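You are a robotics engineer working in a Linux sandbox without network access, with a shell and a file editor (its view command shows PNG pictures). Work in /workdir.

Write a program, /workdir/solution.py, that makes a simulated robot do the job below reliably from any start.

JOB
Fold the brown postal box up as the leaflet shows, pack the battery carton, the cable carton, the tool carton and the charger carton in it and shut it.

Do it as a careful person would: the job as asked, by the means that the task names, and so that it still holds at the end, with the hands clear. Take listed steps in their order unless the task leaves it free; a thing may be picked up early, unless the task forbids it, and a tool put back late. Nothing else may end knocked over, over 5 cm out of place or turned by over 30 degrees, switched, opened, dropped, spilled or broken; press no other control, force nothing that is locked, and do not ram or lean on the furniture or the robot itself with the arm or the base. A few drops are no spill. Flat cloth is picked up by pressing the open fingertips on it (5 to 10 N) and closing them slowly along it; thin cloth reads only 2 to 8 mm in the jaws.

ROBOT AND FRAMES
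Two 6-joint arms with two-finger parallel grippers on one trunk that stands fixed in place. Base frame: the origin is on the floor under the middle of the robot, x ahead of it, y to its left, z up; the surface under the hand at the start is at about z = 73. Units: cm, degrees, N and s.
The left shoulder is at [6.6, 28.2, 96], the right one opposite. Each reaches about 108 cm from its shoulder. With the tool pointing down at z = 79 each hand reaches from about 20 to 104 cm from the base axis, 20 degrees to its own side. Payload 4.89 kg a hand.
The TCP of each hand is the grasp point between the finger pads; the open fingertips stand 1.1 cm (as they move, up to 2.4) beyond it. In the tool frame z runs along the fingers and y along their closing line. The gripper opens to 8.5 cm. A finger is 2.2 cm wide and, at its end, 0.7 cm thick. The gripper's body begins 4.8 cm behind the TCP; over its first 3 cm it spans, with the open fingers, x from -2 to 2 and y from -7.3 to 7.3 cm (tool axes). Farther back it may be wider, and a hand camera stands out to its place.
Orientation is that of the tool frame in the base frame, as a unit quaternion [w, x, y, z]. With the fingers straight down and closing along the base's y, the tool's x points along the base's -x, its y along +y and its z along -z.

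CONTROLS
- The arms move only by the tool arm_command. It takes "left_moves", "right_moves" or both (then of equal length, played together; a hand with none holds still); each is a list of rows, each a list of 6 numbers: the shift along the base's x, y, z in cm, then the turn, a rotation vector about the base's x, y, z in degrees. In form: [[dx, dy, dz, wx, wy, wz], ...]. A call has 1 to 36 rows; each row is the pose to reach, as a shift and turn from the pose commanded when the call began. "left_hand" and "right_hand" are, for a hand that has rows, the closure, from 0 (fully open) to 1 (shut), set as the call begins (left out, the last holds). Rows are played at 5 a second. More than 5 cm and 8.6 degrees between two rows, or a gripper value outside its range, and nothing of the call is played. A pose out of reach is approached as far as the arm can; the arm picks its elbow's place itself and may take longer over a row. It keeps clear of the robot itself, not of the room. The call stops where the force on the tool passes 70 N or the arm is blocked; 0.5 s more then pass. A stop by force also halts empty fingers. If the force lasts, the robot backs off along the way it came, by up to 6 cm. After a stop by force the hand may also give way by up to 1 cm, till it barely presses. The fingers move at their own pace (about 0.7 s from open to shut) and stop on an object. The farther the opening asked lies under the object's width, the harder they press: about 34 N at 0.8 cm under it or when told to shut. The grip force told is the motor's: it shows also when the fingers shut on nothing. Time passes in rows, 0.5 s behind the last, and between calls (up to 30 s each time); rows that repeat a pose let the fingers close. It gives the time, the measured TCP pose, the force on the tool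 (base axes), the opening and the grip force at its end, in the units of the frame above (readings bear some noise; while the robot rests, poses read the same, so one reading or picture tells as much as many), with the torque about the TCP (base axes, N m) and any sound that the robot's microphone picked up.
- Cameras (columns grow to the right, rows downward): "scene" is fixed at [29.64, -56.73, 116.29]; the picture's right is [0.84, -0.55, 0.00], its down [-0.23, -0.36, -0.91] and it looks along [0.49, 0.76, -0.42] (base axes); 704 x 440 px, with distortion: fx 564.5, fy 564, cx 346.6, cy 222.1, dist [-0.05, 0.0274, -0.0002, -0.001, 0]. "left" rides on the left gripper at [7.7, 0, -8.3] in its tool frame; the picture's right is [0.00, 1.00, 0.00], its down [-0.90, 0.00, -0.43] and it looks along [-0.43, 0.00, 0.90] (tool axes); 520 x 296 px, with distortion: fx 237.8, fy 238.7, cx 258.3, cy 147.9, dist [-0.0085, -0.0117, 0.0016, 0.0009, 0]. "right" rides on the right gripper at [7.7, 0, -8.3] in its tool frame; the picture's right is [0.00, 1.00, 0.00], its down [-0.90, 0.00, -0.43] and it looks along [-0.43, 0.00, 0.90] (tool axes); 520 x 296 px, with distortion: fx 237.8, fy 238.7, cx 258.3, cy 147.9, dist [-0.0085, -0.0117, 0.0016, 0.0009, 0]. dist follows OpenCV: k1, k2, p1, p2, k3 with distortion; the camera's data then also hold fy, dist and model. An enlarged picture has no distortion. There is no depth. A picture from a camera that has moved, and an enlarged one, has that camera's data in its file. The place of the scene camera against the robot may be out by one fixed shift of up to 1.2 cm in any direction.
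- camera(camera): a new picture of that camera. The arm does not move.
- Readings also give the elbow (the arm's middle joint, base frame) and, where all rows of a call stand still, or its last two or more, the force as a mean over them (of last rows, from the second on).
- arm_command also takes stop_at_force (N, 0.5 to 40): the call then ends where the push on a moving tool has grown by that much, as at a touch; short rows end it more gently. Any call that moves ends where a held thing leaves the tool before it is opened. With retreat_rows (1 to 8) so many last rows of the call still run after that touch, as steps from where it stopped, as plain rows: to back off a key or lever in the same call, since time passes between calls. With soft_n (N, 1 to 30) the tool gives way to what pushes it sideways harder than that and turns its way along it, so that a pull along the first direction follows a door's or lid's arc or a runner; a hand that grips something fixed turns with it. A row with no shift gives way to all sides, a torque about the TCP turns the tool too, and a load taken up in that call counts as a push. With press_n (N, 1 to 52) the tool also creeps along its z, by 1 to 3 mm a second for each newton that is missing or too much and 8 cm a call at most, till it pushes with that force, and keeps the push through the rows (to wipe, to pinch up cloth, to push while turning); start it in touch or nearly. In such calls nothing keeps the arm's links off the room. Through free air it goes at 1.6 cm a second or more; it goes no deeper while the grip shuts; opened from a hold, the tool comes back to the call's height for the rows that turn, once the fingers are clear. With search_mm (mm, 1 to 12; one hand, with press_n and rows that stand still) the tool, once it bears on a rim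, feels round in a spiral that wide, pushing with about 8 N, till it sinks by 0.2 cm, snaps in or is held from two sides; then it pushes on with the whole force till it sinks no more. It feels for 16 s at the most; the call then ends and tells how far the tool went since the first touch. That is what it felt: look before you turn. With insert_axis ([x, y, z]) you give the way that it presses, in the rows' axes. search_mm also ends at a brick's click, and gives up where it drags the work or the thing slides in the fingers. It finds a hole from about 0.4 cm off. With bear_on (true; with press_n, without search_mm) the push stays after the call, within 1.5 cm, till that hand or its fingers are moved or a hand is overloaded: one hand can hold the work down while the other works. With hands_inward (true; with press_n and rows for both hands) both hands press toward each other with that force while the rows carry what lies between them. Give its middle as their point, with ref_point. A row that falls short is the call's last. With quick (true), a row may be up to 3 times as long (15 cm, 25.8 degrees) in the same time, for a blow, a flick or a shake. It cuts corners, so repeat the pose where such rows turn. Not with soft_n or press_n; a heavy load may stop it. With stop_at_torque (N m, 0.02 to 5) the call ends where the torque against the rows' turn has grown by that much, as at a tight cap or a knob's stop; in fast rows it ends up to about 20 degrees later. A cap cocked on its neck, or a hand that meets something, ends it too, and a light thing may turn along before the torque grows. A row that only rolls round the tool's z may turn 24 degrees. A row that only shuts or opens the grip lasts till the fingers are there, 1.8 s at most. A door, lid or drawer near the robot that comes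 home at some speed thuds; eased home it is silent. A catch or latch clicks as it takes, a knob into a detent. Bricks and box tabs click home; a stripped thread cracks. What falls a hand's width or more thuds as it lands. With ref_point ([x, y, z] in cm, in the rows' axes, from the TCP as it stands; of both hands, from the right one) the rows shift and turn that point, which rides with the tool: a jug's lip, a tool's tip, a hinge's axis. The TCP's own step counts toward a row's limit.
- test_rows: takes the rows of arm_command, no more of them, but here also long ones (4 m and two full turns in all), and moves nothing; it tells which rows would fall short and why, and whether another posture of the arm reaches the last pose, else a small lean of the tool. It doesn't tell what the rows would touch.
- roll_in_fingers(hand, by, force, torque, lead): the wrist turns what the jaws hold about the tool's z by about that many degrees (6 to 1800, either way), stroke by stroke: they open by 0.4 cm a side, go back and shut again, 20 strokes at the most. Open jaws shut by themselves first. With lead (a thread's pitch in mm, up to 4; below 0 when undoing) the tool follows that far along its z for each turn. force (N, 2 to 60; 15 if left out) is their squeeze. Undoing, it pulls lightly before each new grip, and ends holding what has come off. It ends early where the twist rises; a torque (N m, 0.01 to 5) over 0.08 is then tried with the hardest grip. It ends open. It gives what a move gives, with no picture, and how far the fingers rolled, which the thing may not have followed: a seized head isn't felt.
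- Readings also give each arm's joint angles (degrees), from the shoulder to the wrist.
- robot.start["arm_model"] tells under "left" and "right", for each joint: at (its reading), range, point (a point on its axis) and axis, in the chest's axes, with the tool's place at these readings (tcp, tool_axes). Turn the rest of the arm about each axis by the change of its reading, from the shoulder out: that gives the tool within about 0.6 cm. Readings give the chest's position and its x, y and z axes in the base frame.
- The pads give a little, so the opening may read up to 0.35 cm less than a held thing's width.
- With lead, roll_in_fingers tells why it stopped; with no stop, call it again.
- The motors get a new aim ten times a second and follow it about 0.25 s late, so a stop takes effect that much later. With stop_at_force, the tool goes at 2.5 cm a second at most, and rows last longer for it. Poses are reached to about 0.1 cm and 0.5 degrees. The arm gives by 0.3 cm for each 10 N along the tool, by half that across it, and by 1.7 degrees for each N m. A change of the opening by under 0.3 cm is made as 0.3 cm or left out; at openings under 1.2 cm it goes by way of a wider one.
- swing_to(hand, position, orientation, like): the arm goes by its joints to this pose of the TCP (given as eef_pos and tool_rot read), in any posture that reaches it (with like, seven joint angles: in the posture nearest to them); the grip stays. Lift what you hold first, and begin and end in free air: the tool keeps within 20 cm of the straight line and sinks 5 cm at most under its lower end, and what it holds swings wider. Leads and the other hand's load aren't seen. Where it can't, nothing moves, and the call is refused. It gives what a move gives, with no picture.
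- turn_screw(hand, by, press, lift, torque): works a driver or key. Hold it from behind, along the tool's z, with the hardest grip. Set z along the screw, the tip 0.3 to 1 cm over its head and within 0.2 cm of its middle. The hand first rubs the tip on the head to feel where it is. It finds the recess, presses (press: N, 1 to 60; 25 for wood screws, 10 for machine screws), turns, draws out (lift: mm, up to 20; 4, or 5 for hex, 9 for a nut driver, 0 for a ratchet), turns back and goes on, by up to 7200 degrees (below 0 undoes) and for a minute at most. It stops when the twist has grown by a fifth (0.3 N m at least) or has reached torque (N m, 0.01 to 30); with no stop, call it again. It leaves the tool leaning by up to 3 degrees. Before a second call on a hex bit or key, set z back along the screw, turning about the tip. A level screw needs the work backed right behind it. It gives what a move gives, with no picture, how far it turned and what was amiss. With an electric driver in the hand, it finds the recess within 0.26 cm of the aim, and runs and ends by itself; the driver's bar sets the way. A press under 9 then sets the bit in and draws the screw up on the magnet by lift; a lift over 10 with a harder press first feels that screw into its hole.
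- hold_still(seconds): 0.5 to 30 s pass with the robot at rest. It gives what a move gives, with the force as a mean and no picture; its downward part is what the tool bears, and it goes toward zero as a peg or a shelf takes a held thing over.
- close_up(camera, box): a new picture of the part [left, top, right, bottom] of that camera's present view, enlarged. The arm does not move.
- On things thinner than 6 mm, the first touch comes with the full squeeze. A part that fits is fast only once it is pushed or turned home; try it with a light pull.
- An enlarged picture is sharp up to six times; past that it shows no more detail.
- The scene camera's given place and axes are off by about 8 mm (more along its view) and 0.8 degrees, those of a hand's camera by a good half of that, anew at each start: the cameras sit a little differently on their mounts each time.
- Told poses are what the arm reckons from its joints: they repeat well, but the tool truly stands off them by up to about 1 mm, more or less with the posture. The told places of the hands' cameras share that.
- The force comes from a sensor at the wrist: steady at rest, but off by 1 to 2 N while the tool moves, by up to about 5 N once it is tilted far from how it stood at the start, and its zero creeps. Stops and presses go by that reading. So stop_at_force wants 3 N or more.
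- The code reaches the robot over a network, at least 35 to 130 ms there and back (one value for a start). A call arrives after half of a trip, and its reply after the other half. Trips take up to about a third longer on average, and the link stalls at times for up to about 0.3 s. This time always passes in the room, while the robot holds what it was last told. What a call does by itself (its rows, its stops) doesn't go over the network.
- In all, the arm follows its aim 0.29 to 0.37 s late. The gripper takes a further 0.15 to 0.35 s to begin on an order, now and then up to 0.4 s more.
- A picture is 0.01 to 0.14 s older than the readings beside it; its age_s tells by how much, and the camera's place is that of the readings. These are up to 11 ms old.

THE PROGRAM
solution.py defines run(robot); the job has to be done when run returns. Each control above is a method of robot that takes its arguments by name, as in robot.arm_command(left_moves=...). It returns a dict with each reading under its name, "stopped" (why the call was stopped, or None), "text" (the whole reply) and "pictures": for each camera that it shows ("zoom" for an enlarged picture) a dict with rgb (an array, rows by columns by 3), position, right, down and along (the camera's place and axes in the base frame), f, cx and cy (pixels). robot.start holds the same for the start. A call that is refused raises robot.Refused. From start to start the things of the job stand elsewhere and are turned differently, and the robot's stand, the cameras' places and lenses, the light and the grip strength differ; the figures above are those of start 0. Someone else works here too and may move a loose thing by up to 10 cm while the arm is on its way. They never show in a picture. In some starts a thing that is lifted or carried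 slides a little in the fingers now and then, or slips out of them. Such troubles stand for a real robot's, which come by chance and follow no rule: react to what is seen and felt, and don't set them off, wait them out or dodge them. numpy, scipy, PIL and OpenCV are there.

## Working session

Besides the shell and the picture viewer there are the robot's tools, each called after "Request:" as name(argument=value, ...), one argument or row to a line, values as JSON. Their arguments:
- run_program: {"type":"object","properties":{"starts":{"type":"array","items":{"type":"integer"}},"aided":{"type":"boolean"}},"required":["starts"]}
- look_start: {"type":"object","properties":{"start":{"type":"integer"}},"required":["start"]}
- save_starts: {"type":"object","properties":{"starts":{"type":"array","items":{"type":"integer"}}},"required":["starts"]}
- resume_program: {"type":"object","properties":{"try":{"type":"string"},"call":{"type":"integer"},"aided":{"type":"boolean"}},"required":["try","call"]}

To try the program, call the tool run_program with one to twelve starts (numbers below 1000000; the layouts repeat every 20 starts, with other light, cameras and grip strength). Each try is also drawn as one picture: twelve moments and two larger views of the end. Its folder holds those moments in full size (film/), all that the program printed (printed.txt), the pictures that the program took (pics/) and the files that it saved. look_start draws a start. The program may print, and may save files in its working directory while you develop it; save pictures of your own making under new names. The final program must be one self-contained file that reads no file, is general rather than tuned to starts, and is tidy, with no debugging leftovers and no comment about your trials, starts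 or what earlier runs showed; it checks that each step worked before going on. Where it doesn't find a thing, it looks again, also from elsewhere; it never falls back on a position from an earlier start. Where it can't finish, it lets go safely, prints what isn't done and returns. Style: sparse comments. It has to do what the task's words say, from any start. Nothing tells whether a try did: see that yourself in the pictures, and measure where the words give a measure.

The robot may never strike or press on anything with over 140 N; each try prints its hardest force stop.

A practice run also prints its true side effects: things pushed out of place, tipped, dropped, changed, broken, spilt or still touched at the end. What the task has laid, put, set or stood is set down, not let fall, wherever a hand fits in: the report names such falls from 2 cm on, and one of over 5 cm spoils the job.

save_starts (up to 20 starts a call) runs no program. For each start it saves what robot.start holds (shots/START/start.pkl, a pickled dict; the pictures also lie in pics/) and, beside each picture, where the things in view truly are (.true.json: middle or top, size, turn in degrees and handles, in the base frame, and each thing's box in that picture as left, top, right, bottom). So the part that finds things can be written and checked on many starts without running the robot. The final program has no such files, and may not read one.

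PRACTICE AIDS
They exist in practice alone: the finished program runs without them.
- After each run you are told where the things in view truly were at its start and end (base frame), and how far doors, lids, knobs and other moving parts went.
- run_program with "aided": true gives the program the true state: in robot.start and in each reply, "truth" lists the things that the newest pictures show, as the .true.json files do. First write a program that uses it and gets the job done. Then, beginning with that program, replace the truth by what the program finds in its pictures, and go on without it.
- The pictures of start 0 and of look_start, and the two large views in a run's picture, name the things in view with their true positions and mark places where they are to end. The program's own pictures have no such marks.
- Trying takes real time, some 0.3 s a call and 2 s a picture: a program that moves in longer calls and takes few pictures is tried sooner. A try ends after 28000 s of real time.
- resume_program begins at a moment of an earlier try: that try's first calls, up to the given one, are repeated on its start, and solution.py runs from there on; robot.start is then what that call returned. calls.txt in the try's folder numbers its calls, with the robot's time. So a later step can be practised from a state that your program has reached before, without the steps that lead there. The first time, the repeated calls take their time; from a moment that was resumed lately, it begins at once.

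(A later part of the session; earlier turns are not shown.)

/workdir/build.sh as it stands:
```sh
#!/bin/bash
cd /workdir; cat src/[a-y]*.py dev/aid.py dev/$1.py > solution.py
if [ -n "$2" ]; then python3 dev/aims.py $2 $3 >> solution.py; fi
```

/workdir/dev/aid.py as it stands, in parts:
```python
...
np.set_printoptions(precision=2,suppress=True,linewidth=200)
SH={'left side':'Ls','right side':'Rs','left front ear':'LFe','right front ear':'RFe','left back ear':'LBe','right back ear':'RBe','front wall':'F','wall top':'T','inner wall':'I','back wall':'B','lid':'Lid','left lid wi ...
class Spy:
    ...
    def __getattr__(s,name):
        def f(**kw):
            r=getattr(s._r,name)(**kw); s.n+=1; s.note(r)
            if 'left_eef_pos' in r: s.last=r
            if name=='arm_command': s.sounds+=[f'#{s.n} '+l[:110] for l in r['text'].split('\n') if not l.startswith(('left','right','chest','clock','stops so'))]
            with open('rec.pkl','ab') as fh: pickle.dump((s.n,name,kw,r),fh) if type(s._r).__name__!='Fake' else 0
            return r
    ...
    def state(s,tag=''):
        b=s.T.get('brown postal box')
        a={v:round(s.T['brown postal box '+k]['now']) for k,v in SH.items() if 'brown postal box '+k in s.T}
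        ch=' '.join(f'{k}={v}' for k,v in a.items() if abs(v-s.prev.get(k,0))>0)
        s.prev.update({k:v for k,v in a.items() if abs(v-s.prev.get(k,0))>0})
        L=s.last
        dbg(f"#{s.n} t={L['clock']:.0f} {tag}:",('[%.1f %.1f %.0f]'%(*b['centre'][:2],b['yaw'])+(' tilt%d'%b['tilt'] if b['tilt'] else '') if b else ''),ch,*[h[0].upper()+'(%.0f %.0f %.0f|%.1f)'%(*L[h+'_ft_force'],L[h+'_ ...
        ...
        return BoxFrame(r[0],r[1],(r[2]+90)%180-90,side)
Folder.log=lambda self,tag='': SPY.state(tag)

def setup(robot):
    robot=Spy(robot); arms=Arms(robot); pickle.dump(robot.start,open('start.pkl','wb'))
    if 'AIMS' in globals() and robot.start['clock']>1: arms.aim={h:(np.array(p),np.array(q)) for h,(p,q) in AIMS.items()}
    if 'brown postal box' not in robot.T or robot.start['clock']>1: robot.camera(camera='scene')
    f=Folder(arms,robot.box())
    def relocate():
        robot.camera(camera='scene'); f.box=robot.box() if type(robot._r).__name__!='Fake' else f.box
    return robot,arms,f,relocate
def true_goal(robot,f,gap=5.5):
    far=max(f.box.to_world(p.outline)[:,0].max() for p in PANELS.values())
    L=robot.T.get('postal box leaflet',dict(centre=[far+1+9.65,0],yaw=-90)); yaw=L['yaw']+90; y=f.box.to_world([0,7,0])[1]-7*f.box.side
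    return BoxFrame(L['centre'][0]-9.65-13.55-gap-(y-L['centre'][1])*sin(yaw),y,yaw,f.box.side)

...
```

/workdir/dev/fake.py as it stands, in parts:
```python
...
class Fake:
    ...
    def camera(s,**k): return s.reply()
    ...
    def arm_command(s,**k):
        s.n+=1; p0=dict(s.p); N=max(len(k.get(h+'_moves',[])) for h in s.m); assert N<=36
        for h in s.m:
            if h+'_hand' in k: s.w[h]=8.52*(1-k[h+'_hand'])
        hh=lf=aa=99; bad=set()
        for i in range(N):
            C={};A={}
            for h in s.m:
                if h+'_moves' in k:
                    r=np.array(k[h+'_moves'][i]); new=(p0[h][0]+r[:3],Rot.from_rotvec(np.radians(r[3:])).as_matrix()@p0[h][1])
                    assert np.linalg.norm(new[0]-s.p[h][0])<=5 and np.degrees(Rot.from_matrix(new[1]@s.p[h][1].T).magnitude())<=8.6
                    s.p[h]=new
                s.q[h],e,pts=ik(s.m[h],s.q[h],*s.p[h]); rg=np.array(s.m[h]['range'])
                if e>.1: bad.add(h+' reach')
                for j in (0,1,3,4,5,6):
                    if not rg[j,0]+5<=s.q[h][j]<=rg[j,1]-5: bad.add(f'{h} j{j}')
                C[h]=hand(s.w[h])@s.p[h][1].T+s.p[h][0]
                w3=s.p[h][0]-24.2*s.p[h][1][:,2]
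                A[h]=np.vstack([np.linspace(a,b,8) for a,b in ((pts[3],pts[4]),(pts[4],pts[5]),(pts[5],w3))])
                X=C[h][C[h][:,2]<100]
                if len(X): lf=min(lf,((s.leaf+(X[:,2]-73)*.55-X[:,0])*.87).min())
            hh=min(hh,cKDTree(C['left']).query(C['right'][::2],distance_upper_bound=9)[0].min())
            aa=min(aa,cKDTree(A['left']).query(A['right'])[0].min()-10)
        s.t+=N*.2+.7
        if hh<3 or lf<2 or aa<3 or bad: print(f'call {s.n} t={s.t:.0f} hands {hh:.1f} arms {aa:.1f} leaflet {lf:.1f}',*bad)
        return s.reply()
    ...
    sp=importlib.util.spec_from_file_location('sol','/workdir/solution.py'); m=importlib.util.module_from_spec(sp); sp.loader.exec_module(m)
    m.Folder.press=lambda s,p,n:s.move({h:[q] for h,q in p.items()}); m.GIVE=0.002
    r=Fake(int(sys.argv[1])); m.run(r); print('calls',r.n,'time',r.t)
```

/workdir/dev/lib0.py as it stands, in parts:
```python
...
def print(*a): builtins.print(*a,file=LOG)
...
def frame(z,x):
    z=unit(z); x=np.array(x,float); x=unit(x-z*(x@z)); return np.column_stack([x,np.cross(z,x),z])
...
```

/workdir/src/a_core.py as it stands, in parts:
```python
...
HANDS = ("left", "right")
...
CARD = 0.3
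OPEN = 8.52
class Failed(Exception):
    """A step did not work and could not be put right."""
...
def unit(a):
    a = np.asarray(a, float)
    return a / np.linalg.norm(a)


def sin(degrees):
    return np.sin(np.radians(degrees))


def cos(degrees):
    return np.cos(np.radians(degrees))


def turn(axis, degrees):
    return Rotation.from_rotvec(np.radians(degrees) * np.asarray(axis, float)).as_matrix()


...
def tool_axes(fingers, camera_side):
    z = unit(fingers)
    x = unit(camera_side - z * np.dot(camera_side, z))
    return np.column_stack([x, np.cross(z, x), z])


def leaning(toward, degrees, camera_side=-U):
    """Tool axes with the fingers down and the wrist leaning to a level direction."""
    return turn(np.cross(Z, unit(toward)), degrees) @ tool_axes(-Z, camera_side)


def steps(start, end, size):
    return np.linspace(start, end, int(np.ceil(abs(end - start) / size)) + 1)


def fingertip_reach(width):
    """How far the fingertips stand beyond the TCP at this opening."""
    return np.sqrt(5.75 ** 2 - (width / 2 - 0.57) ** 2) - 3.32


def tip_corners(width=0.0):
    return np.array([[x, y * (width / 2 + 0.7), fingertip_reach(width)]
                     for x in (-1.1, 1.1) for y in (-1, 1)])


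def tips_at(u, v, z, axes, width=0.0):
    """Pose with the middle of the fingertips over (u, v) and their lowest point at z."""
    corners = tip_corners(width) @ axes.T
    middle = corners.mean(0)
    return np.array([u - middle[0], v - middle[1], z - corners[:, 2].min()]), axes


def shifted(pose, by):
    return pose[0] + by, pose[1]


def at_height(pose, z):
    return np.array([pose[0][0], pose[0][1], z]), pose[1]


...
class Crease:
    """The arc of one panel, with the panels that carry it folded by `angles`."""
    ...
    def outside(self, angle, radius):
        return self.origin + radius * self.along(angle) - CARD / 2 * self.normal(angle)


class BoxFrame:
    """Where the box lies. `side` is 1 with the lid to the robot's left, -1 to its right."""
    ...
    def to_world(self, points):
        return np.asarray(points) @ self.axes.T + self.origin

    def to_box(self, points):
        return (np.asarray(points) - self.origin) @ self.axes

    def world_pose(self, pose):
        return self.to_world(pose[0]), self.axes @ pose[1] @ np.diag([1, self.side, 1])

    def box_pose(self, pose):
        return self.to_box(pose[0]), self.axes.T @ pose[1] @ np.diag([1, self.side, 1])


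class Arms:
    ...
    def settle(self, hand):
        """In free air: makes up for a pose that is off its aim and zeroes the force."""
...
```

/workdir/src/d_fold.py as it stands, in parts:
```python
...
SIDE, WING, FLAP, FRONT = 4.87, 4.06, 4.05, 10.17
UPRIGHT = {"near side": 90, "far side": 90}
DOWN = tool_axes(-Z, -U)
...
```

```bash
cd /workdir && rm src/d_fold.py && cat > src/d_bench.py <<'E'


CLEAR = 9.0
GIVE = 0.04
DOWN = tool_axes(-Z, -U)
ARM_BASES = {"left": np.array([6.0, 42.0]), "right": np.array([6.0, -42.0])}


def camera_over(point, camera_side=-U):
    """Pose with the hand camera at a point and the free part of its view straight below it."""
    axes = leaning(-camera_side, 17, camera_side)
    return np.asarray(point, float) - axes @ [7.7, 0, -8.3], axes


class Bench:
    """Moves and looks in the box frame. `front` and `rear` are the hands at those ends."""

    def __init__(self, arms, eyes, box):
        self.arms, self.eyes, self.box = arms, eyes, box
        self.rear, self.front = HANDS if box.side > 0 else HANDS[::-1]
        self.angles = {}

    def other(self, hand):
        return self.front if hand == self.rear else self.rear

    def end(self, hand):
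        return V if hand == self.rear else -V

    def nearer_hand(self, point):
        return min(HANDS, key=lambda hand: np.linalg.norm(self.box.to_world(point)[:2] - ARM_BASES[hand]))

    def aim(self, hand):
        return self.box.box_pose(self.arms.aim[hand])

    def pose(self, hand):
        return self.box.box_pose(self.arms.pose(hand))

    def force(self, hand):
        return self.arms.force(hand) @ self.box.axes

    def move(self, paths, widths=None, **how):
        self.arms.move({hand: [self.box.world_pose(pose) for pose in path] for hand, path in paths.items()},
                       widths, **how)

    def grip(self, hand, width, **how):
        self.move({hand: [self.aim(hand)]}, {hand: width}, rest=1, **how)
        return self.arms.width(hand)

    def travel(self, goals, widths=None, height=CLEAR, **how):
        """Up, across and down to each goal, which lies in free air."""
        paths = {}
        for hand, goal in goals.items():
            here = self.aim(hand)
            paths[hand] = [at_height(here, max(height, here[0][2])), at_height(goal, max(height, goal[0][2])), goal]
        self.move(paths, widths, rest=2, **how)
        for hand in goals:
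            self.arms.settle(hand)

    def aside(self, hand):
        return tips_at(-6, 7 + 33 * self.end(hand)[1], 20, DOWN)

    def step_aside(self, hand):
        self.travel({hand: self.aside(hand)}, height=14)

    def press(self, hand, pose, newtons):
        """Presses straight down from a touch pose, correcting for the give of the arm."""
        self.move({hand: [pose, shifted(pose, -newtons * GIVE * (Z + 0.3 * U))]}, step=0.8, rest=1)
        for _ in range(4):
            missing = newtons * Z - self.force(hand)
            if np.linalg.norm(missing) < 2 + 0.07 * newtons:
                break
            self.move({hand: [shifted(self.aim(hand), -GIVE * (missing + 0.3 * missing[2] * U))]}, rest=1)

    def hold(self, hand, v, lean, newtons, width=3.5):
        """Holds the blank down on its middle line with two fingertips."""
        pose = tips_at(0, v, CARD, leaning(self.end(hand), lean, self.end(hand)), width)
        self.travel({hand: shifted(pose, 0.8 * Z), self.other(hand): self.aside(self.other(hand))}, {hand: width}, 12)
        self.press(hand, pose, newtons)
        self.log("hold")

    def let_go(self, hand):
        touch = self.pose(hand)
        self.move({hand: [touch, shifted(touch, 1.0 * Z)]}, {hand: self.arms.width(hand) + 0.5}, step=0.8)

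    def look(self, hand, v, loose=(), height=34):
        """Finds the box again from above, and the angles of the loose panels."""
        self.travel({hand: camera_over([-1, v, height])}, {hand: OPEN}, 14)
        self.box, angles = self.eyes.box(hand, self.box, self.angles, loose)
        self.angles.update(angles)
        self.log(f"look {angles}")
E
cat > src/e_fold.py <<'E'


SIDE, WING, FLAP, FRONT, BACK = 4.87, 4.06, 4.05, 10.32, 20.3
UPRIGHT = {"near side": 90, "far side": 90}
SIDE_GRIP = tips_at(-8.67, -3, 2.5, leaning(-V, 20, -V))


def edge_pose(crease, point, axes):
    """Pose with the leading lower edge of the shut fingertips at a point."""
    lead = np.sign(axes[:, 0] @ -crease.out) * 1.1
    return point - axes @ [lead, 0, fingertip_reach(0)], axes


def push_pose(crease, length, offset, axes, angle, drop=1.0):
    """The flank of the shut fingers on a panel's outside, their tips `drop` past its edge."""
    normal = crease.normal(angle)
    if axes[:, 2] @ normal < 0:
        point = crease.outside(angle, length) + drop * axes[:, 2]
    else:
        point = crease.outside(angle, length - drop) - 0.7 * abs(axes[:, 1] @ normal) * normal
    return edge_pose(crease, point + offset, axes)


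class Folder(Bench):
    """Steps 2 to 6 of the leaflet: the tray."""

    def pry(self, hand, name, length, offset, camera_side, newtons, angle):
        """Lifts a flat panel by pressing on its cut edge and following the arc."""
        crease, axes, holder = Crease(name), tool_axes(-Z, camera_side), self.other(hand)
        holding = self.aim(holder)
        braced = shifted(holding, 0.5 * newtons * GIVE * crease.out)

        def at(a, inward):
            return edge_pose(crease, crease.outside(a, length - inward) + offset - 0.1 * Z, axes)

        self.travel({hand: shifted(at(0, -0.6), 0.8 * Z)}, {hand: 0})
        overlap = 0.7 * newtons * GIVE
        self.move({hand: [at(0, -0.5), at(0, -0.5), at(0, 0), at(0, overlap)], holder: [holding] * 3 + [braced]},
                  step=0.7, rest=1)
        for _ in range(3):
            missing = newtons - self.force(hand) @ crease.out
            if -0.2 * newtons < missing < 0.08 * newtons:
                break
            overlap += 0.9 * GIVE * missing
            self.move({hand: [at(0, overlap)]}, rest=1)
        self.log("edge")
        self.move({hand: [at(a, overlap * min(1, 1.6 - a / 50)) for a in steps(0, angle, 25 / length)]})
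        self.log(f"pried {name} {overlap:.2f}")
        lifted = self.force(hand) @ crease.out > 2.5
        self.move({hand: [at(0.7 * angle, 0.2 * overlap), at(0.45 * angle, -0.1), at(0.3 * angle, -0.8)],
                   holder: [holding]}, step=0.8)
        return lifted

    def bend(self, hand, name, length, offset, camera_side, angle, dwell):
        """Pushes a lifted panel over; the longer the dwell, the less it springs back."""
        crease = Crease(name)
        axes = leaning(crease.out, 15, camera_side)
        arc = [push_pose(crease, length, offset, axes, a) for a in steps(21, angle, 9)]
        start = shifted(arc[0], 0.8 * crease.out)
        if self.aim(hand)[0][2] > CLEAR:
            self.travel({hand: start}, {hand: 0})
        self.move({hand: [start] + arc}, step=2.5, rest=dwell)
        self.log(f"bent {angle}")
        self.move({hand: [push_pose(crease, length, offset, axes, a) for a in steps(angle, 0.4 * angle, 16)]})

    def raise_panel(self, hand, name, length, pry_v, bend_v, angle, dwell, wanted):
        """Pries a panel up and bends it until it rests at the wanted angle or more."""
        crease = Crease(name)
        camera_side = -U if crease.out[0] else crease.out
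        look_v = self.aim(self.other(hand))[0][1] + 13 * self.end(hand)[1]
        for attempt in range(4):
            if self.angles.get(name, 0) > 14 or self.pry(hand, name, length, pry_v * V, camera_side, 19 + attempt, 54):
                self.bend(hand, name, length, bend_v * V, camera_side, angle, dwell)
            self.look(hand, look_v, [name])
            if self.angles[name] >= wanted:
                return
            if self.angles[name] > 0.7 * wanted:
                angle = min(angle + 1.3 * (wanted - self.angles[name]) + 4, 172)
        raise Failed(f"the {name} does not stay up")

    def take_side(self):
        """The front hand pinches the near side wall."""
        self.travel({self.front: SIDE_GRIP}, {self.front: 2.6}, 11)
        if not 0.12 < self.grip(self.front, 0) < 0.7:
            raise Failed("the side wall is not between the fingers")

    def leave_side(self):
        self.grip(self.front, 2.4)
        self.move({self.front: [shifted(SIDE_GRIP, -5 * SIDE_GRIP[1][:, 2])]})

    def slide_to(self, goal):
        """Slides the box, which is held by its side wall, to the goal frame."""
        start = self.box
        way = [BoxFrame(*(start.origin + t * (goal.origin - start.origin))[:2],
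                        start.yaw + t * (goal.yaw - start.yaw), start.side) for t in np.linspace(0.1, 1, 10)]
        self.arms.move({self.front: [frame.world_pose(SIDE_GRIP) for frame in way]}, step=1.2)
        self.box = goal
        self.log("slid")

    def move_box(self, goal):
        self.step_aside(self.rear)
        self.take_side()
        self.slide_to(goal)
        self.leave_side()

    def raise_side(self, hand, name):
        away = self.end(hand)[1]
        self.hold(self.other(hand), -3.5 * away, 35, 45)
        self.look(hand, 9 * away)
        self.raise_panel(hand, name, SIDE, -2.5 * away, 5.5 * away, 152, 45, 78)
        self.let_go(self.other(hand))

    def fold_ear(self, hand, name, angle):
        crease = Crease(name, UPRIGHT)

        def at(a):
            normal, facing = crease.normal(a), crease.normal(np.clip(a, 0, 135))
            axes = leaning(-normal, 12, -crease.up[0] * facing)
            corners = tip_corners() @ axes.T
            middle = corners.mean(0)
            return crease.outside(a, 4.0) + 0.85 * Z - middle - ((corners - middle) @ normal).max() * normal, axes

        self.travel({hand: at(-30)}, {hand: 0})
        self.move({hand: [at(a) for a in steps(-22, angle, 8)]}, rest=15)
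        self.log("ear bent")
        self.move({hand: [at(a) for a in steps(angle, 78, 8)]})

    def fold_ears(self, hand, end):
        names = [f"near {end} ear", f"far {end} ear"]
        if hand == self.front:
            self.hold(self.rear, 3.5, 35, 35)
        else:
            self.hold(self.front, -10.5, 25, 25, 6)
        self.look(hand, 10 * self.end(hand)[1], UPRIGHT)
        for attempt in range(3):
            for name in names:
                if self.angles.get(name, 0) < 70:
                    self.fold_ear(hand, name, 159 + 3 * attempt)
            self.look(hand, 10 * self.end(hand)[1], [*UPRIGHT, *names])
            if min(self.angles[name] for name in names) >= 70:
                return self.let_go(self.other(hand))
        raise Failed(f"the {end} ears do not stay in")

    def roll_front(self):
        """Front wall up, its top over the ears, the inner wall down behind them."""
        hand, crease = self.front, Crease("front wall")

        def inner_tip(v, z, width):
            return tips_at(0, v - width / 2, z, DOWN, width)

        self.hold(self.rear, 1.5, 30, 35)
        self.look(hand, -13, UPRIGHT)
        for attempt in range(3):
            if self.pry(hand, "front wall", FRONT, 0 * U, -V, 11 + 2 * attempt, 40):
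                break
        self.log("rest")
        arc = [push_pose(crease, FRONT - 0.15, 0 * U, leaning(-V, 12, -V), a, 0.5 + a / 45) for a in steps(7, 90, 7)]
        self.move({hand: [shifted(arc[0], -V)] + arc}, step=2.5, rest=15)
        self.log("front up")
        start = crease.outside(35, 8.8)
        self.move({hand: arc[-1:3:-2] + [inner_tip(start[1] - 3.5, start[2], 0)]})
        self.log("rest")
        self.move({hand: [inner_tip(p[1] - 1.6, p[2], 0) for p in (crease.outside(a, 8.8) for a in steps(45, 90, 9))]})
        self.move({hand: [inner_tip(-8.86 + 4.0 * sin(a) - 0.15 * cos(a), 5.06 + 4.0 * cos(a) + 0.3 * sin(a), 0)
                          for a in steps(10, 90, 20)]}, step=0.5)
        self.log("top over")
        for width in (1.5, 3.0, 4.6):
            self.move({hand: [inner_tip(-4.6, 5.36, width)]}, {hand: width}, step=0.4)
        for a, width in ((15, 4.6), (35, 4.0), (50, 3.3), (65, 2.5)):
            self.move({hand: [inner_tip(-7.46 + 3.3 * cos(a) + 0.15 * sin(a), 5.06 - 3.3 * sin(a) + 0.15 * cos(a), width)]},
                      {hand: width}, step=0.6)
            self.log(f"inner {a}")
        self.move({hand: [tips_at(0, -7.0, 0.7, DOWN, 2.6)]}, step=0.5)
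        self.move({hand: [tips_at(0, -7.4, 0.7, DOWN, 2)]}, {hand: 0}, step=0.15)
        self.log("pinch")
        # The tabs drag on the bottom; rocking the pinched wall outward lets them slip home.
        for _ in range(4):
            width = self.arms.width(hand)
            v = -8.51 + width / 2
            self.move({hand: [tips_at(0, v, 0.9, leaning(-V, 10), width)]}, step=0.3)
            self.move({hand: [tips_at(0, v, 0.7, DOWN, width)]}, step=0.3)
            self.log("rocked")
            if self.arms.width(hand) < 1.1:
                break
        else:
            raise Failed("the inner wall does not close")
        self.move({hand: [tips_at(0, -7.8, 1.2, DOWN, 3)]}, {hand: 3}, rest=3)
        seat = tips_at(0, -7.3, 5.3, DOWN)
        self.move({hand: [shifted(seat, 1.5 * Z)]})
        self.travel({hand: shifted(seat, 0.7 * Z)}, {hand: 0})
        self.press(hand, seat, 20)
        self.move({hand: [self.aim(hand)]}, rest=15)
        self.log("seated")
        self.let_go(hand)
        if self.arms.clicks < 2:
            raise Failed("the tabs did not click into their slots")
        self.angles.update(dict.fromkeys([*UPRIGHT, "near front ear", "far front ear",
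                                          "front wall", "wall top", "inner wall"], 90))
        self.let_go(self.rear)
E
cat > src/g_lid.py <<'E'


LID = Crease("lid", {"back wall": 90})
WINGS_FREE, WINGS_IN, WALLS_FREE = 11.2, 7.95, 9.4


def corner_pose(side, opening, outer, width=4.5):
    """One fingertip on the lid, which is `opening` degrees ajar, the other beside a wing at |u| = outer."""
    out, rearward = (15, 0) if side > 0 else (30, 20)
    along, normal = LID.along(30), -LID.normal(30)
    wrist = unit([side * sin(out) / cos(out), sin(rearward) / cos(rearward), 1])
    inward = wrist * (normal @ wrist) - normal
    across = unit(np.cross(wrist, inward))
    dip = sin(35) / np.linalg.norm(inward)
    closing = dip * unit(inward) + np.sqrt(1 - dip ** 2) * across * np.sign(across[0] * side)
    flank = np.cross(closing, wrist)
    on_lid = np.outer([-1.1, 1.1], flank) - wrist * fingertip_reach(width) - closing * width / 2
    on_wing = on_lid + closing * width
    touch = on_lid[np.argmin(on_lid @ normal)]
    spot = (LID.outside(30, 11.3) + along * ((touch - on_wing.mean(0)) @ along)
            + U * (touch[0] + side * (outer - (side * on_wing[:, 0]).min())))
    follow = turn(U, min(60 - opening, 25))
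    return (LID.origin + turn(U, 60 - opening) @ (spot - LID.origin) - follow @ touch,
            follow @ tool_axes(-wrist, -np.sign(flank[0]) * flank))


def tuck_pose(opening):
    axes = leaning(-V, 40)
    corners = tip_corners() @ axes.T
    flap = Crease("flap", {"back wall": 90, "lid": 90 - opening})
    return flap.outside(103, 1.9) + 2 * U - corners[corners[:, 1].argmax()] * [0, 1, 1], axes


class Closer(Folder):
    """Steps 7 to 9 of the leaflet. The wings are left springy: their rub on the sides holds the lid shut."""

    def crease_lid(self):
        self.hold(self.front, 16.5, 25, 45)
        self.look(self.rear, 29)
        for name in ("near wing", "far wing"):
            self.raise_panel(self.rear, name, WING, 21.5, 24, 102, 2, 42)
        self.let_go(self.front)
        self.hold(self.front, 21, 20, 45)
        self.look(self.rear, 34)
        self.raise_panel(self.rear, "flap", FLAP, 0, 0, 158, 25, 82)
        self.let_go(self.front)

    def raise_back(self):
        hand, crease = self.rear, Crease("back wall")
        pinch = tips_at(0, 28.3, 2.0, DOWN)

        def at(a):
            return crease.origin + turn(U, a) @ (pinch[0] - crease.origin + a / 150 * V), turn(U, a) @ DOWN

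        self.take_side()
        self.travel({hand: pinch}, {hand: 3.0})
        if not 0.12 < self.grip(hand, 0) < 0.7:
            raise Failed("the flap is not between the fingers")
        self.move({hand: [at(a) for a in steps(0, 45, 5)]}, rest=5)
        self.log("lifted")
        self.move({hand: [at(a) for a in steps(45, 18, 5)]})
        self.grip(hand, 3)
        self.move({hand: [shifted(at(18), -3.5 * at(18)[1][:, 2])]})
        self.log("rest")

    def shut_lid(self):
        near, far, crease = self.rear, self.front, Crease("back wall")

        def corners(opening, outer, behind=0):
            back = behind * V + min(behind, 1) * Z
            return {near: shifted(corner_pose(-1, opening, outer), back),
                    far: shifted(corner_pose(1, opening, outer), back)}

        def both(stages, step):
            self.move({hand: [stage[hand] for stage in stages] for hand in HANDS}, step=step)

        arc = [push_pose(crease, BACK, -5 * U, leaning(V, 20, V), a, 2.0) for a in steps(8, 97, 7)]
        self.travel({near: shifted(arc[0], 2 * V)}, {near: 0})
        self.move({near: arc}, step=2.5, rest=20)
        self.log("back up")
        self.leave_side()
        self.move({far: [tips_at(0, -8, 20, corners(60, WINGS_FREE)[far][1]), tips_at(10, -4, 24, corners(60, WINGS_FREE)[far][1])]})
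        self.travel({far: corners(60, WINGS_FREE, 8)[far]}, {far: 4.5}, 25)
        self.log("behind")
        self.move({far: [corners(60, WINGS_FREE, 2.5)[far]]}, step=1.2)
        self.log("taken")
        self.move({near: [shifted(self.aim(near), 2 * V)]})
        self.move({near: [corners(60, WINGS_FREE, behind)[near] for behind in (5, 2.5)]}, {near: 4.5}, step=1.2)
        self.log("both")
        both([corners(60, WINGS_FREE)], 0.8)
        self.log("swept")
        both([corners(60, WINGS_IN)], 0.4)
        self.log("squeezed")
        for o in (50, 40, 30, 22):
            both([corners(o + 4, WINGS_IN), corners(o, WINGS_IN)], 0.8)
            self.log(f"open {o}")
        both([corners(22, WALLS_FREE)], 0.4)
        self.log("wings free")
        self.move({far: [shifted(self.aim(far), -5 * self.aim(far)[1][:, 2])]})
        self.travel({far: shifted(tuck_pose(22), -2 * V)}, {far: 0}, 15)
        self.log("at flap")
        for o in (22, 17, 12.5):
            both([{near: corner_pose(-1, o, WALLS_FREE), far: tuck_pose(o)}], 0.4)
            self.log(f"tuck {o}")
        self.move({far: [shifted(tuck_pose(12.5), 2 * Z - 2 * V)]})
        for o in (6, 0, -2):
            self.move({near: [corner_pose(-1, o, WALLS_FREE)]}, step=0.4)
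            self.log(f"open {o}")
        self.move({near: [self.aim(near)]}, rest=25)
        self.move({near: [shifted(self.aim(near), 4 * Z)]}, step=0.6)
        self.log("up")
        self.angles.update(dict.fromkeys(["back wall", "lid", "near wing", "far wing", "flap"], 90))
        self.step_aside(near)
        self.look(far, -14, ["lid"], 30)
E
cat > src/f_pack.py <<'E'


class Carton:
    def __init__(self, name, size, slot, lengthwise, grip_offset=0.0):
        self.name, self.size = name, np.array(size)
        self.slot, self.lengthwise, self.grip_offset = np.array([*slot, CARD]), lengthwise, grip_offset


# The slots leave room for the fingers beside the cartons packed before.
CARTONS = (Carton("battery", (4.8, 7.4, 1.7), (-2.7, 3.2), -U, -1.0),
           Carton("cable", (4.2, 6.6, 2.0), (-3.6, -2.8), V),
           Carton("tool", (3.4, 8.4, 1.8), (3.1, -2.7), -U),
           Carton("charger", (4.4, 5.4, 2.4), (4.6, 2.8), -U))


def pack(self, carton):
    width, _, height = carton.size
    for attempt in range(4):
        centre, lengthwise = self.eyes.carton(carton)
        hand = self.nearer_hand(self.box.to_box(centre))
        p = self.box.to_box(centre)
        self.travel({hand: (np.array([min(p[0], 14), p[1], 18]), DOWN), self.other(hand): self.aside(self.other(hand))}, {hand: OPEN}, 18)
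        centre, lengthwise = self.eyes.carton(carton, hand)
        p, y = self.box.to_box(centre), lengthwise @ self.box.axes
        y = y if y[0] < 0 else -y
        grasp = tips_at(*(p + carton.grip_offset * y)[:2], p[2] + height / 2 - 1.25, tool_axes(-Z, y), width)
        self.travel({hand: shifted(grasp, 5 * Z)})
        self.eyes.carton(carton, hand)
        self.move({hand: [grasp]}, {hand: width + 2.5}, step=1.5)
        self.grip(hand, width - 1)
        slot = tips_at(*(carton.slot + carton.grip_offset * carton.lengthwise)[:2], CARD + height - 1.2,
                       tool_axes(-Z, carton.lengthwise), width)
        try:
            self.travel({hand: shifted(slot, 5.6 * Z)}, height=slot[0][2] + 5.6, carrying=True)
            self.eyes.carton(carton, hand)
            self.move({hand: [slot]}, step=1.2, rest=1, carrying=True)
        except Stopped:
            self.log("slipped")
            continue
        self.log(f"{carton.name} down")
        self.grip(hand, width + 0.45)
        self.move({hand: [shifted(slot, 7 * Z)]}, step=2)
        self.travel({hand: camera_over([0, 0, 26])}, {hand: OPEN})
        self.eyes.carton(carton, hand)
        return
E
cat > dev/t15.py <<'E'
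class TrueEyes:
    def __init__(s,robot): s.r=robot
    def keep(s,kind,hand,**k):
        r=s.r.camera(camera=hand)
        if type(s.r._r).__name__!='Fake':
            with open('looks.pkl','ab') as fh: pickle.dump(dict(kind=kind,hand=hand,reply=r,n=s.r.n,T=dict(s.r.T),**k),fh)
    def box(s,hand,box,angles,loose):
        s.keep('box',hand,box=(*box.origin[:2],box.yaw,box.side),angles=dict(angles),loose=list(loose))
        def true(n):
            n=n.replace('wing','lid wing').replace('flap','lid flap'); a,b=('left','right')[::box.side]
            return s.r.T['brown postal box '+n.replace('near',a).replace('far',b)]['now']
        if type(s.r._r).__name__=='Fake': return box,{n:90 for n in loose}
        return s.r.box(),{n:true(n) for n in loose}
    def carton(s,c,hand=None):
        if hand: s.keep('carton',hand,name=c.name)
        t=s.r.T[c.name+' carton']; return np.array(t['centre']),turn(Z,t['yaw'])@V
def survey(robot,arms,eyes):
    arms.move({h:[at_height(arms.aim[h],112),camera_over([60,27*s,73+55])] for h,s in zip(HANDS,(1,-1))},rest=2)
    for h in HANDS: eyes.keep('survey',h)
    c=robot.box().to_world([0,7,0])
    for a,z in ((70,42),(0,34),(-70,38)):
        arms.move({h:[camera_over(c+[0,19*s,z],turn(Z,a)@-U)] for h,s in zip(HANDS,(1,-1))},rest=2)
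        for h in HANDS: eyes.keep('survey',h)
def main(robot):
    robot,arms=setup(robot); eyes=TrueEyes(robot); survey(robot,arms,eyes)
    f=Closer(arms,eyes,robot.box())
    if type(robot._r).__name__=='Fake': arms.clicks=2; arms.width=lambda h:.3; f.force=lambda h:0*Z; P=f.pry; f.pry=lambda *a:[P(*a)]
    f.raise_side(f.front,'near side')
    f.move_box(true_goal(robot,f))
    f.raise_side(f.nearer_hand([17,0,0]),'far side')
    f.fold_ears(f.front,'front'); f.fold_ears(f.rear,'back')
    f.roll_front()
    for c in CARTONS: pack(f,c)
    f.step_aside(f.rear); f.look(f.front,0)
    b=f.box; o=b.to_world([0,-b.origin[1]*b.side-12,0])
    f.move_box(BoxFrame(o[0],o[1],b.yaw,b.side))
    f.crease_lid(); f.raise_back(); f.shut_lid()
    robot.hold_still(seconds=10); f.log('later')
E
python3 - <<'E'
s=open('dev/aid.py').read()
s=s.replace("Folder.log=","Bench.log=")
a=s.index("    f=Folder(arms,robot.box())"); b=s.index("def true_goal")
s=s[:a]+"    return robot,arms\n"+s[b:]
s=s.replace("pickle.dump((s.n,name,kw,r),fh)","pickle.dump((s.n,name,kw,{k:v for k,v in r.items() if k!='pictures'}),fh)")
open('dev/aid.py','w').write(s)
s=open('dev/fake.py').read()
s=s.replace("m.Folder.press=lambda s,p,n:s.move({h:[q] for h,q in p.items()})","m.Bench.press=lambda s,h,p,n:s.move({h:[p]})")
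s=s.replace("print(f'call {s.n} t","print(sys._getframe(4).f_code.co_name,sys._getframe(5).f_code.co_name,sys._getframe(6).f_code.co_name,f'call {s.n} t")
s=s.replace("hh<3 or lf<2 or aa<3","hh<1.5 or lf<1 or aa<3")
open('dev/fake.py','w').write(s)
E
./build.sh t15; for s in 5 ; do python3 dev/fake.py $s; tail -3 tmp/log.txt; done
```

```text
bend raise_panel raise_side call 36 t=95 hands 4.5 arms 13.6 leaflet 0.9
roll_front main run call 80 t=234 hands 1.2 arms 11.2 leaflet 14.4
roll_front main run call 81 t=235 hands 1.4 arms 11.5 leaflet 14.4
pack main run call 128 t=323 hands 99.0 arms 55.3 leaflet 0.2
grip pack main call 129 t=325 hands 99.0 arms 56.3 leaflet 0.7
bend raise_panel crease_lid call 177 t=426 hands 1.3 arms 11.6 leaflet 14.4
bend raise_panel crease_lid call 178 t=428 hands 1.3 arms 11.6 leaflet 14.4
bend raise_panel crease_lid call 179 t=430 hands 1.3 arms 11.6 leaflet 14.4
calls 218 time 514.8000000000004
#255 t=509 up: [52.5 -5.9 14]  L(0 0 0|4.5) R(0 0 0|0.0) #254  #255 
#258 t=515 look {'lid': 90}: [52.5 -5.9 14]  L(0 0 0|4.5) R(0 0 0|8.5) #256  #257 
#259 t=515 later: [52.5 -5.9 14]  L(0 0 0|4.5) R(0 0 0|8.5)
```

```bash
cd /workdir && for s in 0 2 10 16 ; do echo "== $s"; python3 dev/fake.py $s | grep -v 'hands 1\.[2-4]' | cut -c1-110; done
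```

```text
== 0
travel look raise_side call 7 t=19 hands 99.0 arms 26.7 leaflet 15.6 right reach right j3
travel pry <lambda> call 8 t=22 hands 5.1 arms 12.5 leaflet 15.6 right reach right j1 right j3
pry <lambda> raise_panel call 9 t=24 hands 4.5 arms 11.9 leaflet 15.6 right j1 right j3
pry <lambda> raise_panel call 10 t=25 hands 4.5 arms 11.9 leaflet 15.6 right j1 right j3
pry <lambda> raise_panel call 11 t=26 hands 4.5 arms 11.9 leaflet 15.6 right j1 right j3
pry <lambda> raise_panel call 12 t=27 hands 4.5 arms 11.9 leaflet 15.6 right j1 right j3
pry <lambda> raise_panel call 13 t=30 hands 4.5 arms 11.9 leaflet 15.6 right j1 right j3
pry <lambda> raise_panel call 14 t=32 hands 5.2 arms 12.1 leaflet 15.6 right j1 right j3
bend raise_panel raise_side call 15 t=40 hands 6.7 arms 15.1 leaflet 15.6 right j1 right j3
bend raise_panel raise_side call 16 t=46 hands 6.7 arms 18.0 leaflet 15.6 right j1 right j3
bend raise_panel raise_side call 17 t=48 hands 6.7 arms 18.0 leaflet 15.6 right j1 right j3
travel look raise_panel call 18 t=51 hands 8.3 arms 22.4 leaflet 15.6 right reach right j1 right j3
let_go raise_side main call 19 t=52 hands 99.0 arms 26.3 leaflet 16.5 right reach right j3
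travel step_aside move_box call 20 t=57 hands 7.2 arms 20.1 leaflet 17.2 right reach right j3
travel take_side move_box call 21 t=61 hands 99.0 arms 37.4 leaflet 18.2 right reach right j3
bend raise_panel raise_side call 36 t=94 hands 4.6 arms 12.5 leaflet 0.5
travel pack main call 109 t=284 hands 99.0 arms 48.3 leaflet -7.3
pack main run call 110 t=286 hands 99.0 arms 53.9 leaflet -9.5
grip pack main call 111 t=287 hands 99.0 arms 54.9 leaflet -8.9
travel pack main call 112 t=291 hands 99.0 arms 16.9 leaflet -7.5
travel pack main call 127 t=323 hands 99.0 arms 56.5 leaflet -3.4
pack main run call 128 t=324 hands 99.0 arms 60.4 leaflet -5.4
grip pack main call 129 t=325 hands 99.0 arms 61.4 leaflet -4.4
travel pack main call 130 t=329 hands 99.0 arms 30.6 leaflet -3.0
travel look main call 136 t=339 hands 99.0 arms 33.5 leaflet 15.6 right reach right j3
travel step_aside move_box call 137 t=341 hands 99.0 arms 33.5 leaflet 22.8 right reach right j3
travel take_side move_box call 138 t=345 hands 99.0 arms 32.9 leaflet 22.6 right reach right j1 right j3
grip take_side move_box call 139 t=346 hands 99.0 arms 42.2 leaflet 23.4 right j1 right j3
move_box main run call 140 t=350 hands 99.0 arms 43.3 leaflet 23.4 right j1 right j3
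grip leave_side move_box call 141 t=352 hands 99.0 arms 62.8 leaflet 23.1 right j1 right j3
leave_side move_box main call 142 t=353 hands 99.0 arms 63.1 leaflet 24.3 right j1 right j3
travel hold crease_lid call 143 t=356 hands 99.0 arms 27.4 leaflet 14.4 right j1 right j3
<lambda> hold crease_lid call 144 t=356 hands 99.0 arms 31.4 leaflet 14.1 right j1 right j3
travel look crease_lid call 145 t=359 hands 99.0 arms 24.3 leaflet 14.1 right j1 right j3
travel pry <lambda> call 146 t=362 hands 6.0 arms 10.2 leaflet 14.1 right j1 right j3
pry <lambda> raise_panel call 147 t=364 hands 5.7 arms 9.9 leaflet 14.1 right j1 right j3
pry <lambda> raise_panel call 148 t=365 hands 5.7 arms 9.9 leaflet 14.1 right j1 right j3
pry <lambda> raise_panel call 149 t=366 hands 5.6 arms 9.9 leaflet 14.1 right j1 right j3
pry <lambda> raise_panel call 150 t=367 hands 5.6 arms 9.8 leaflet 14.1 right j1 right j3
pry <lambda> raise_panel call 151 t=370 hands 4.4 arms 9.8 leaflet 14.1 right j1 right j3
pry <lambda> raise_panel call 152 t=371 hands 4.6 arms 10.1 leaflet 14.1 right j1 right j3
bend raise_panel crease_lid call 153 t=375 hands 5.4 arms 12.5 leaflet 14.1 right j1 right j3
bend raise_panel crease_lid call 154 t=377 hands 5.4 arms 13.4 leaflet 14.1 right j1 right j3
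travel look raise_panel call 155 t=380 hands 6.1 arms 15.1 leaflet 14.1 right j1 right j3
travel pry <lambda> call 156 t=382 hands 3.1 arms 9.3 leaflet 3.4 right j1 right j3
pry <lambda> raise_panel call 157 t=384 hands 2.7 arms 9.1 leaflet 3.1 right j1 right j3
pry <lambda> raise_panel call 158 t=385 hands 2.7 arms 9.0 leaflet 3.6 right j1 right j3
pry <lambda> raise_panel call 159 t=386 hands 2.6 arms 9.0 leaflet 3.7 right j1 right j3
pry <lambda> raise_panel call 160 t=387 hands 2.6 arms 9.0 leaflet 3.7 right j1 right j3
pry <lambda> raise_panel call 161 t=390 hands 2.3 arms 9.0 leaflet 3.7 right j1 right j3
pry <lambda> raise_panel call 162 t=392 hands 2.3 arms 9.2 leaflet 3.7 right j1 right j3
bend raise_panel crease_lid call 163 t=396 hands 4.9 arms 11.4 leaflet 1.5 right j1 right j3
bend raise_panel crease_lid call 164 t=397 hands 5.4 arms 12.5 leaflet 3.3 right j1 right j3
travel look raise_panel call 165 t=400 hands 6.5 arms 14.2 leaflet 5.0 right j1 right j3
let_go crease_lid main call 166 t=401 hands 99.0 arms 23.3 leaflet 14.6 right j1 right j3
travel hold crease_lid call 167 t=404 hands 6.3 arms 18.5 leaflet 14.4 right j1 right j3
<lambda> hold crease_lid call 168 t=405 hands 99.0 arms 25.6 leaflet 14.1 right j1 right j3
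travel look crease_lid call 169 t=407 hands 99.0 arms 22.6 leaflet 14.1 right j1 right j3
travel pry <lambda> call 170 t=411 hands 5.9 arms 12.2 leaflet 14.1 right j1 right j3
pry <lambda> raise_panel call 171 t=413 hands 5.3 arms 11.5 leaflet 14.1 right j1 right j3
pry <lambda> raise_panel call 172 t=414 hands 5.2 arms 11.5 leaflet 14.1 right j1 right j3
pry <lambda> raise_panel call 173 t=415 hands 5.2 arms 11.5 leaflet 14.1 right j1 right j3
pry <lambda> raise_panel call 174 t=416 hands 5.2 arms 11.4 leaflet 14.1 right j1 right j3
pry <lambda> raise_panel call 175 t=419 hands 3.8 arms 10.4 leaflet 14.1 right j1 right j3
pry <lambda> raise_panel call 176 t=421 hands 4.1 arms 10.7 leaflet 14.1 right j1 right j3
travel look raise_panel call 180 t=437 hands 6.9 arms 16.7 leaflet 14.1 right j1 right j3
let_go crease_lid main call 181 t=439 hands 8.9 arms 21.4 leaflet 14.7 right j1 right j3
travel take_side raise_back call 182 t=442 hands 5.8 arms 17.0 leaflet 16.6 right j1 right j3
grip take_side raise_back call 183 t=443 hands 99.0 arms 42.2 leaflet 22.8 right j1 right j3
travel raise_back main call 184 t=445 hands 99.0 arms 31.3 leaflet 16.2 right j1 right j3
grip raise_back main call 185 t=446 hands 99.0 arms 31.3 leaflet 16.2 right j1 right j3
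raise_back main run call 186 t=450 hands 8.3 arms 8.3 leaflet 16.2 right j1 right j3
raise_back main run call 187 t=452 hands 8.3 arms 8.3 leaflet 19.0 right j1 right j3
grip raise_back main call 188 t=453 hands 99.0 arms 22.4 leaflet 18.8 right j1 right j3
raise_back main run call 189 t=454 hands 99.0 arms 22.2 leaflet 20.4 right j1 right j3
travel shut_lid main call 190 t=458 hands 99.0 arms 22.2 leaflet 19.1 right j1 right j3
shut_lid main run call 191 t=466 hands 8.3 arms 22.3 leaflet 19.1 right j1 right j3
grip leave_side shut_lid call 192 t=467 hands 8.3 arms 22.3 leaflet 23.1 right j1 right j3
leave_side shut_lid main call 193 t=468 hands 8.5 arms 22.0 leaflet 24.3 right j1 right j3
shut_lid main run call 194 t=470 hands 8.2 arms 15.8 leaflet 16.6 right j1 right j3
travel shut_lid main call 195 t=473 hands 5.0 arms 5.5 leaflet 11.1 right j3
shut_lid main run call 196 t=475 hands 5.0 arms 6.1 leaflet 11.1 right j3
shut_lid main run call 197 t=476 hands 6.2 arms 10.2 leaflet 11.1 right j3
shut_lid main run call 198 t=478 hands 7.5 arms 12.1 leaflet 11.1 right j3
both shut_lid main call 199 t=480 hands 99.0 arms 21.5 leaflet 10.6 right j3
both shut_lid main call 200 t=482 hands 6.9 arms 16.0 leaflet 10.9 right j3
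both shut_lid main call 201 t=484 hands 6.9 arms 15.4 leaflet 12.6 right j3
both shut_lid main call 202 t=485 hands 6.9 arms 14.9 leaflet 11.6 right j1 right j3
both shut_lid main call 203 t=487 hands 6.9 arms 14.7 leaflet 10.6 right j1 right j3
both shut_lid main call 204 t=488 hands 6.9 arms 14.7 leaflet 9.9 right j1 right j3
both shut_lid main call 205 t=490 hands 7.6 arms 15.4 leaflet 8.6 right j1 right j3
shut_lid main run call 206 t=491 hands 99.0 arms 17.9 leaflet 9.1 right j1 right j3
travel shut_lid main call 207 t=494 hands 6.2 arms 13.5 leaflet 9.8 right j1 right j3
both shut_lid main call 208 t=496 hands 4.3 arms 12.1 leaflet 16.9 right j1 right j3
both shut_lid main call 209 t=497 hands 4.3 arms 12.0 leaflet 16.3 right j1 right j3
both shut_lid main call 210 t=499 hands 4.2 arms 11.9 leaflet 15.7 right j1 right j3
shut_lid main run call 211 t=500 hands 6.1 arms 13.3 leaflet 16.7 right j1 right j3
shut_lid main run call 212 t=501 hands 6.0 arms 13.1 leaflet 16.7 right j1 right j3
shut_lid main run call 213 t=503 hands 6.1 arms 13.1 leaflet 16.7 right j1 right j3
shut_lid main run call 214 t=504 hands 6.2 arms 13.2 leaflet 16.7 right j1 right j3
shut_lid main run call 215 t=510 hands 6.2 arms 13.2 leaflet 16.7 right j1 right j3
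shut_lid main run call 216 t=512 hands 5.7 arms 13.0 leaflet 16.7 right j1 right j3
travel step_aside shut_lid call 217 t=515 hands 6.7 arms 13.6 leaflet 16.7 right j1 right j3
travel look shut_lid call 218 t=518 hands 99.0 arms 44.9 leaflet 18.3 right j1 right j3
calls 218 time 517.8000000000004
== 2
fold_ear fold_ears main call 62 t=187 hands 99.0 arms 17.6 leaflet 5.0 right j6
fold_ear fold_ears main call 63 t=189 hands 99.0 arms 17.6 leaflet 11.1 right j6
fold_ear fold_ears main call 64 t=192 hands 99.0 arms 17.6 leaflet 10.9 right j6
bend raise_panel crease_lid call 177 t=435 hands 1.5 arms 11.6 leaflet 14.3
bend raise_panel crease_lid call 178 t=437 hands 1.5 arms 11.6 leaflet 14.3
bend raise_panel crease_lid call 179 t=439 hands 1.5 arms 11.6 leaflet 14.3
calls 218 time 524.0000000000003
== 10
travel pack main call 109 t=285 hands 99.0 arms 50.9 leaflet -0.2
pack main run call 110 t=286 hands 99.0 arms 54.2 leaflet -2.1
grip pack main call 111 t=287 hands 99.0 arms 55.2 leaflet -0.9
travel pack main call 112 t=293 hands 99.0 arms 17.0 leaflet 0.5
travel shut_lid main call 195 t=474 hands 5.0 arms 5.6 leaflet 14.3 right j3
calls 218 time 519.2000000000004
== 16
calls 218 time 516.4000000000003
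```

```bash
cd /workdir && python3 - <<'E'
s=open('src/d_bench.py').read()
a=s.index("def camera_over"); b=s.index("class Bench")
s=s[:a]+'''def spare_reach(hand, pose):
    """How much farther the arm could stretch at this pose."""
    wrist = pose[0] - 24.2 * pose[1][:, 2] - ARM_BASES[hand]
    return 80.5 - np.hypot(np.sqrt(wrist[0] ** 2 + wrist[1] ** 2 - 13.3 ** 2) - 10, wrist[2])


def view_pose(hand, target, height, camera_side=-U):
    """Pose from which the hand camera sees a point past the fingers, as steeply as the reach allows."""
    for slant in range(0, 40, 4):
        axes = leaning(-camera_side, 17 - slant, camera_side)
        pose = target + height * (cos(slant) * Z + sin(slant) * camera_side) - axes @ [7.7, 0, -8.3], axes
        if spare_reach(hand, pose) > 1.5:
            break
    return pose


'''+s[b:]
s=s.replace('''{"left": np.array([6.0, 42.0]), "right": np.array([6.0, -42.0])}''','''{"left": np.array([6.0, 42.0, 96.0]), "right": np.array([6.0, -42.0, 96.0])}''')
s=s.replace("self.box.to_world(point)[:2] - ARM_BASES","self.box.to_world(point) - ARM_BASES")
s=s.replace('''    def look(self''','''    def view(self, hand, point, height):
        pose = view_pose(hand, self.box.to_world(point), height, -self.box.axes[:, 0])
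        self.travel({hand: self.box.box_pose(pose)}, {hand: OPEN}, 14)

    def look(self''').replace("self.travel({hand: camera_over([-1, v, height])}, {hand: OPEN}, 14)","self.view(hand, [-1, v, 0], height)")
open('src/d_bench.py','w').write(s)
s=open('src/f_pack.py').read()
s=s.replace("self.travel({hand: camera_over([0, 0, 26])}, {hand: OPEN})","self.view(hand, [0, 0, 0], 26)")
open('src/f_pack.py','w').write(s)
s=open('src/g_lid.py').read()
s=s.replace("""        self.move({far: [tips_at(0, -8, 20, corners(60, WINGS_FREE)[far][1]), tips_at(10, -4, 24, corners(60, WINGS_FREE)[far][1])]})
        self.travel({far: corners(60, WINGS_FREE, 8)[far]}, {far: 4.5}, 25)""","""        behind = corners(60, WINGS_FREE, 8)[far]
        self.move({far: [tips_at(0, -9, 18, behind[1]), tips_at(8, -6, 23, behind[1])]})
        self.travel({far: behind}, {far: 4.5}, 24)""")
s=s.replace("""        self.take_side()
        self.travel({hand: pinch}""","""        self.take_side()
        self.slide_to(BoxFrame(*self.box.to_world(-2.5 * U)[:2], self.box.yaw, self.box.side))
        self.travel({hand: pinch}""")
open('src/g_lid.py','w').write(s)
s=open('dev/t15.py').read()
s=s.replace("camera_over([60,27*s,73+55])","view_pose(h,np.array([60,27*s,73]),55)").replace("camera_over(c+[0,19*s,z],turn(Z,a)@-U)","view_pose(h,c+[0,19*s,0],z,turn(Z,a)@-U)")
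open('dev/t15.py','w').write(s)
s=open('dev/fake.py').read()
s=s.replace("J.T@e))\n","J.T@e)); q[3]=max(q[3],3)\n")
open('dev/fake.py','w').write(s)
E
./build.sh t15; for s in 0 7 10; do echo "== $s"; python3 dev/fake.py $s | grep -v 'hands 1\.[2-4]' | grep -v ' pack .*leaflet -\?[0-9.]*$' | cut -c1-110 | head -12; done
```

```text
== 0
bend raise_panel raise_side call 36 t=94 hands 4.6 arms 12.5 leaflet 0.5
pack main run call 110 t=286 hands 99.0 arms 53.9 leaflet -9.5
pack main run call 128 t=324 hands 99.0 arms 60.4 leaflet -5.4
calls 219 time 519.9000000000003
== 7
pack main run call 110 t=286 hands 99.0 arms 52.5 leaflet -6.9
pack main run call 128 t=327 hands 99.0 arms 69.1 leaflet -0.4
calls 219 time 523.9000000000004
== 10
pack main run call 110 t=286 hands 99.0 arms 54.2 leaflet -2.1
calls 219 time 521.9000000000004
```

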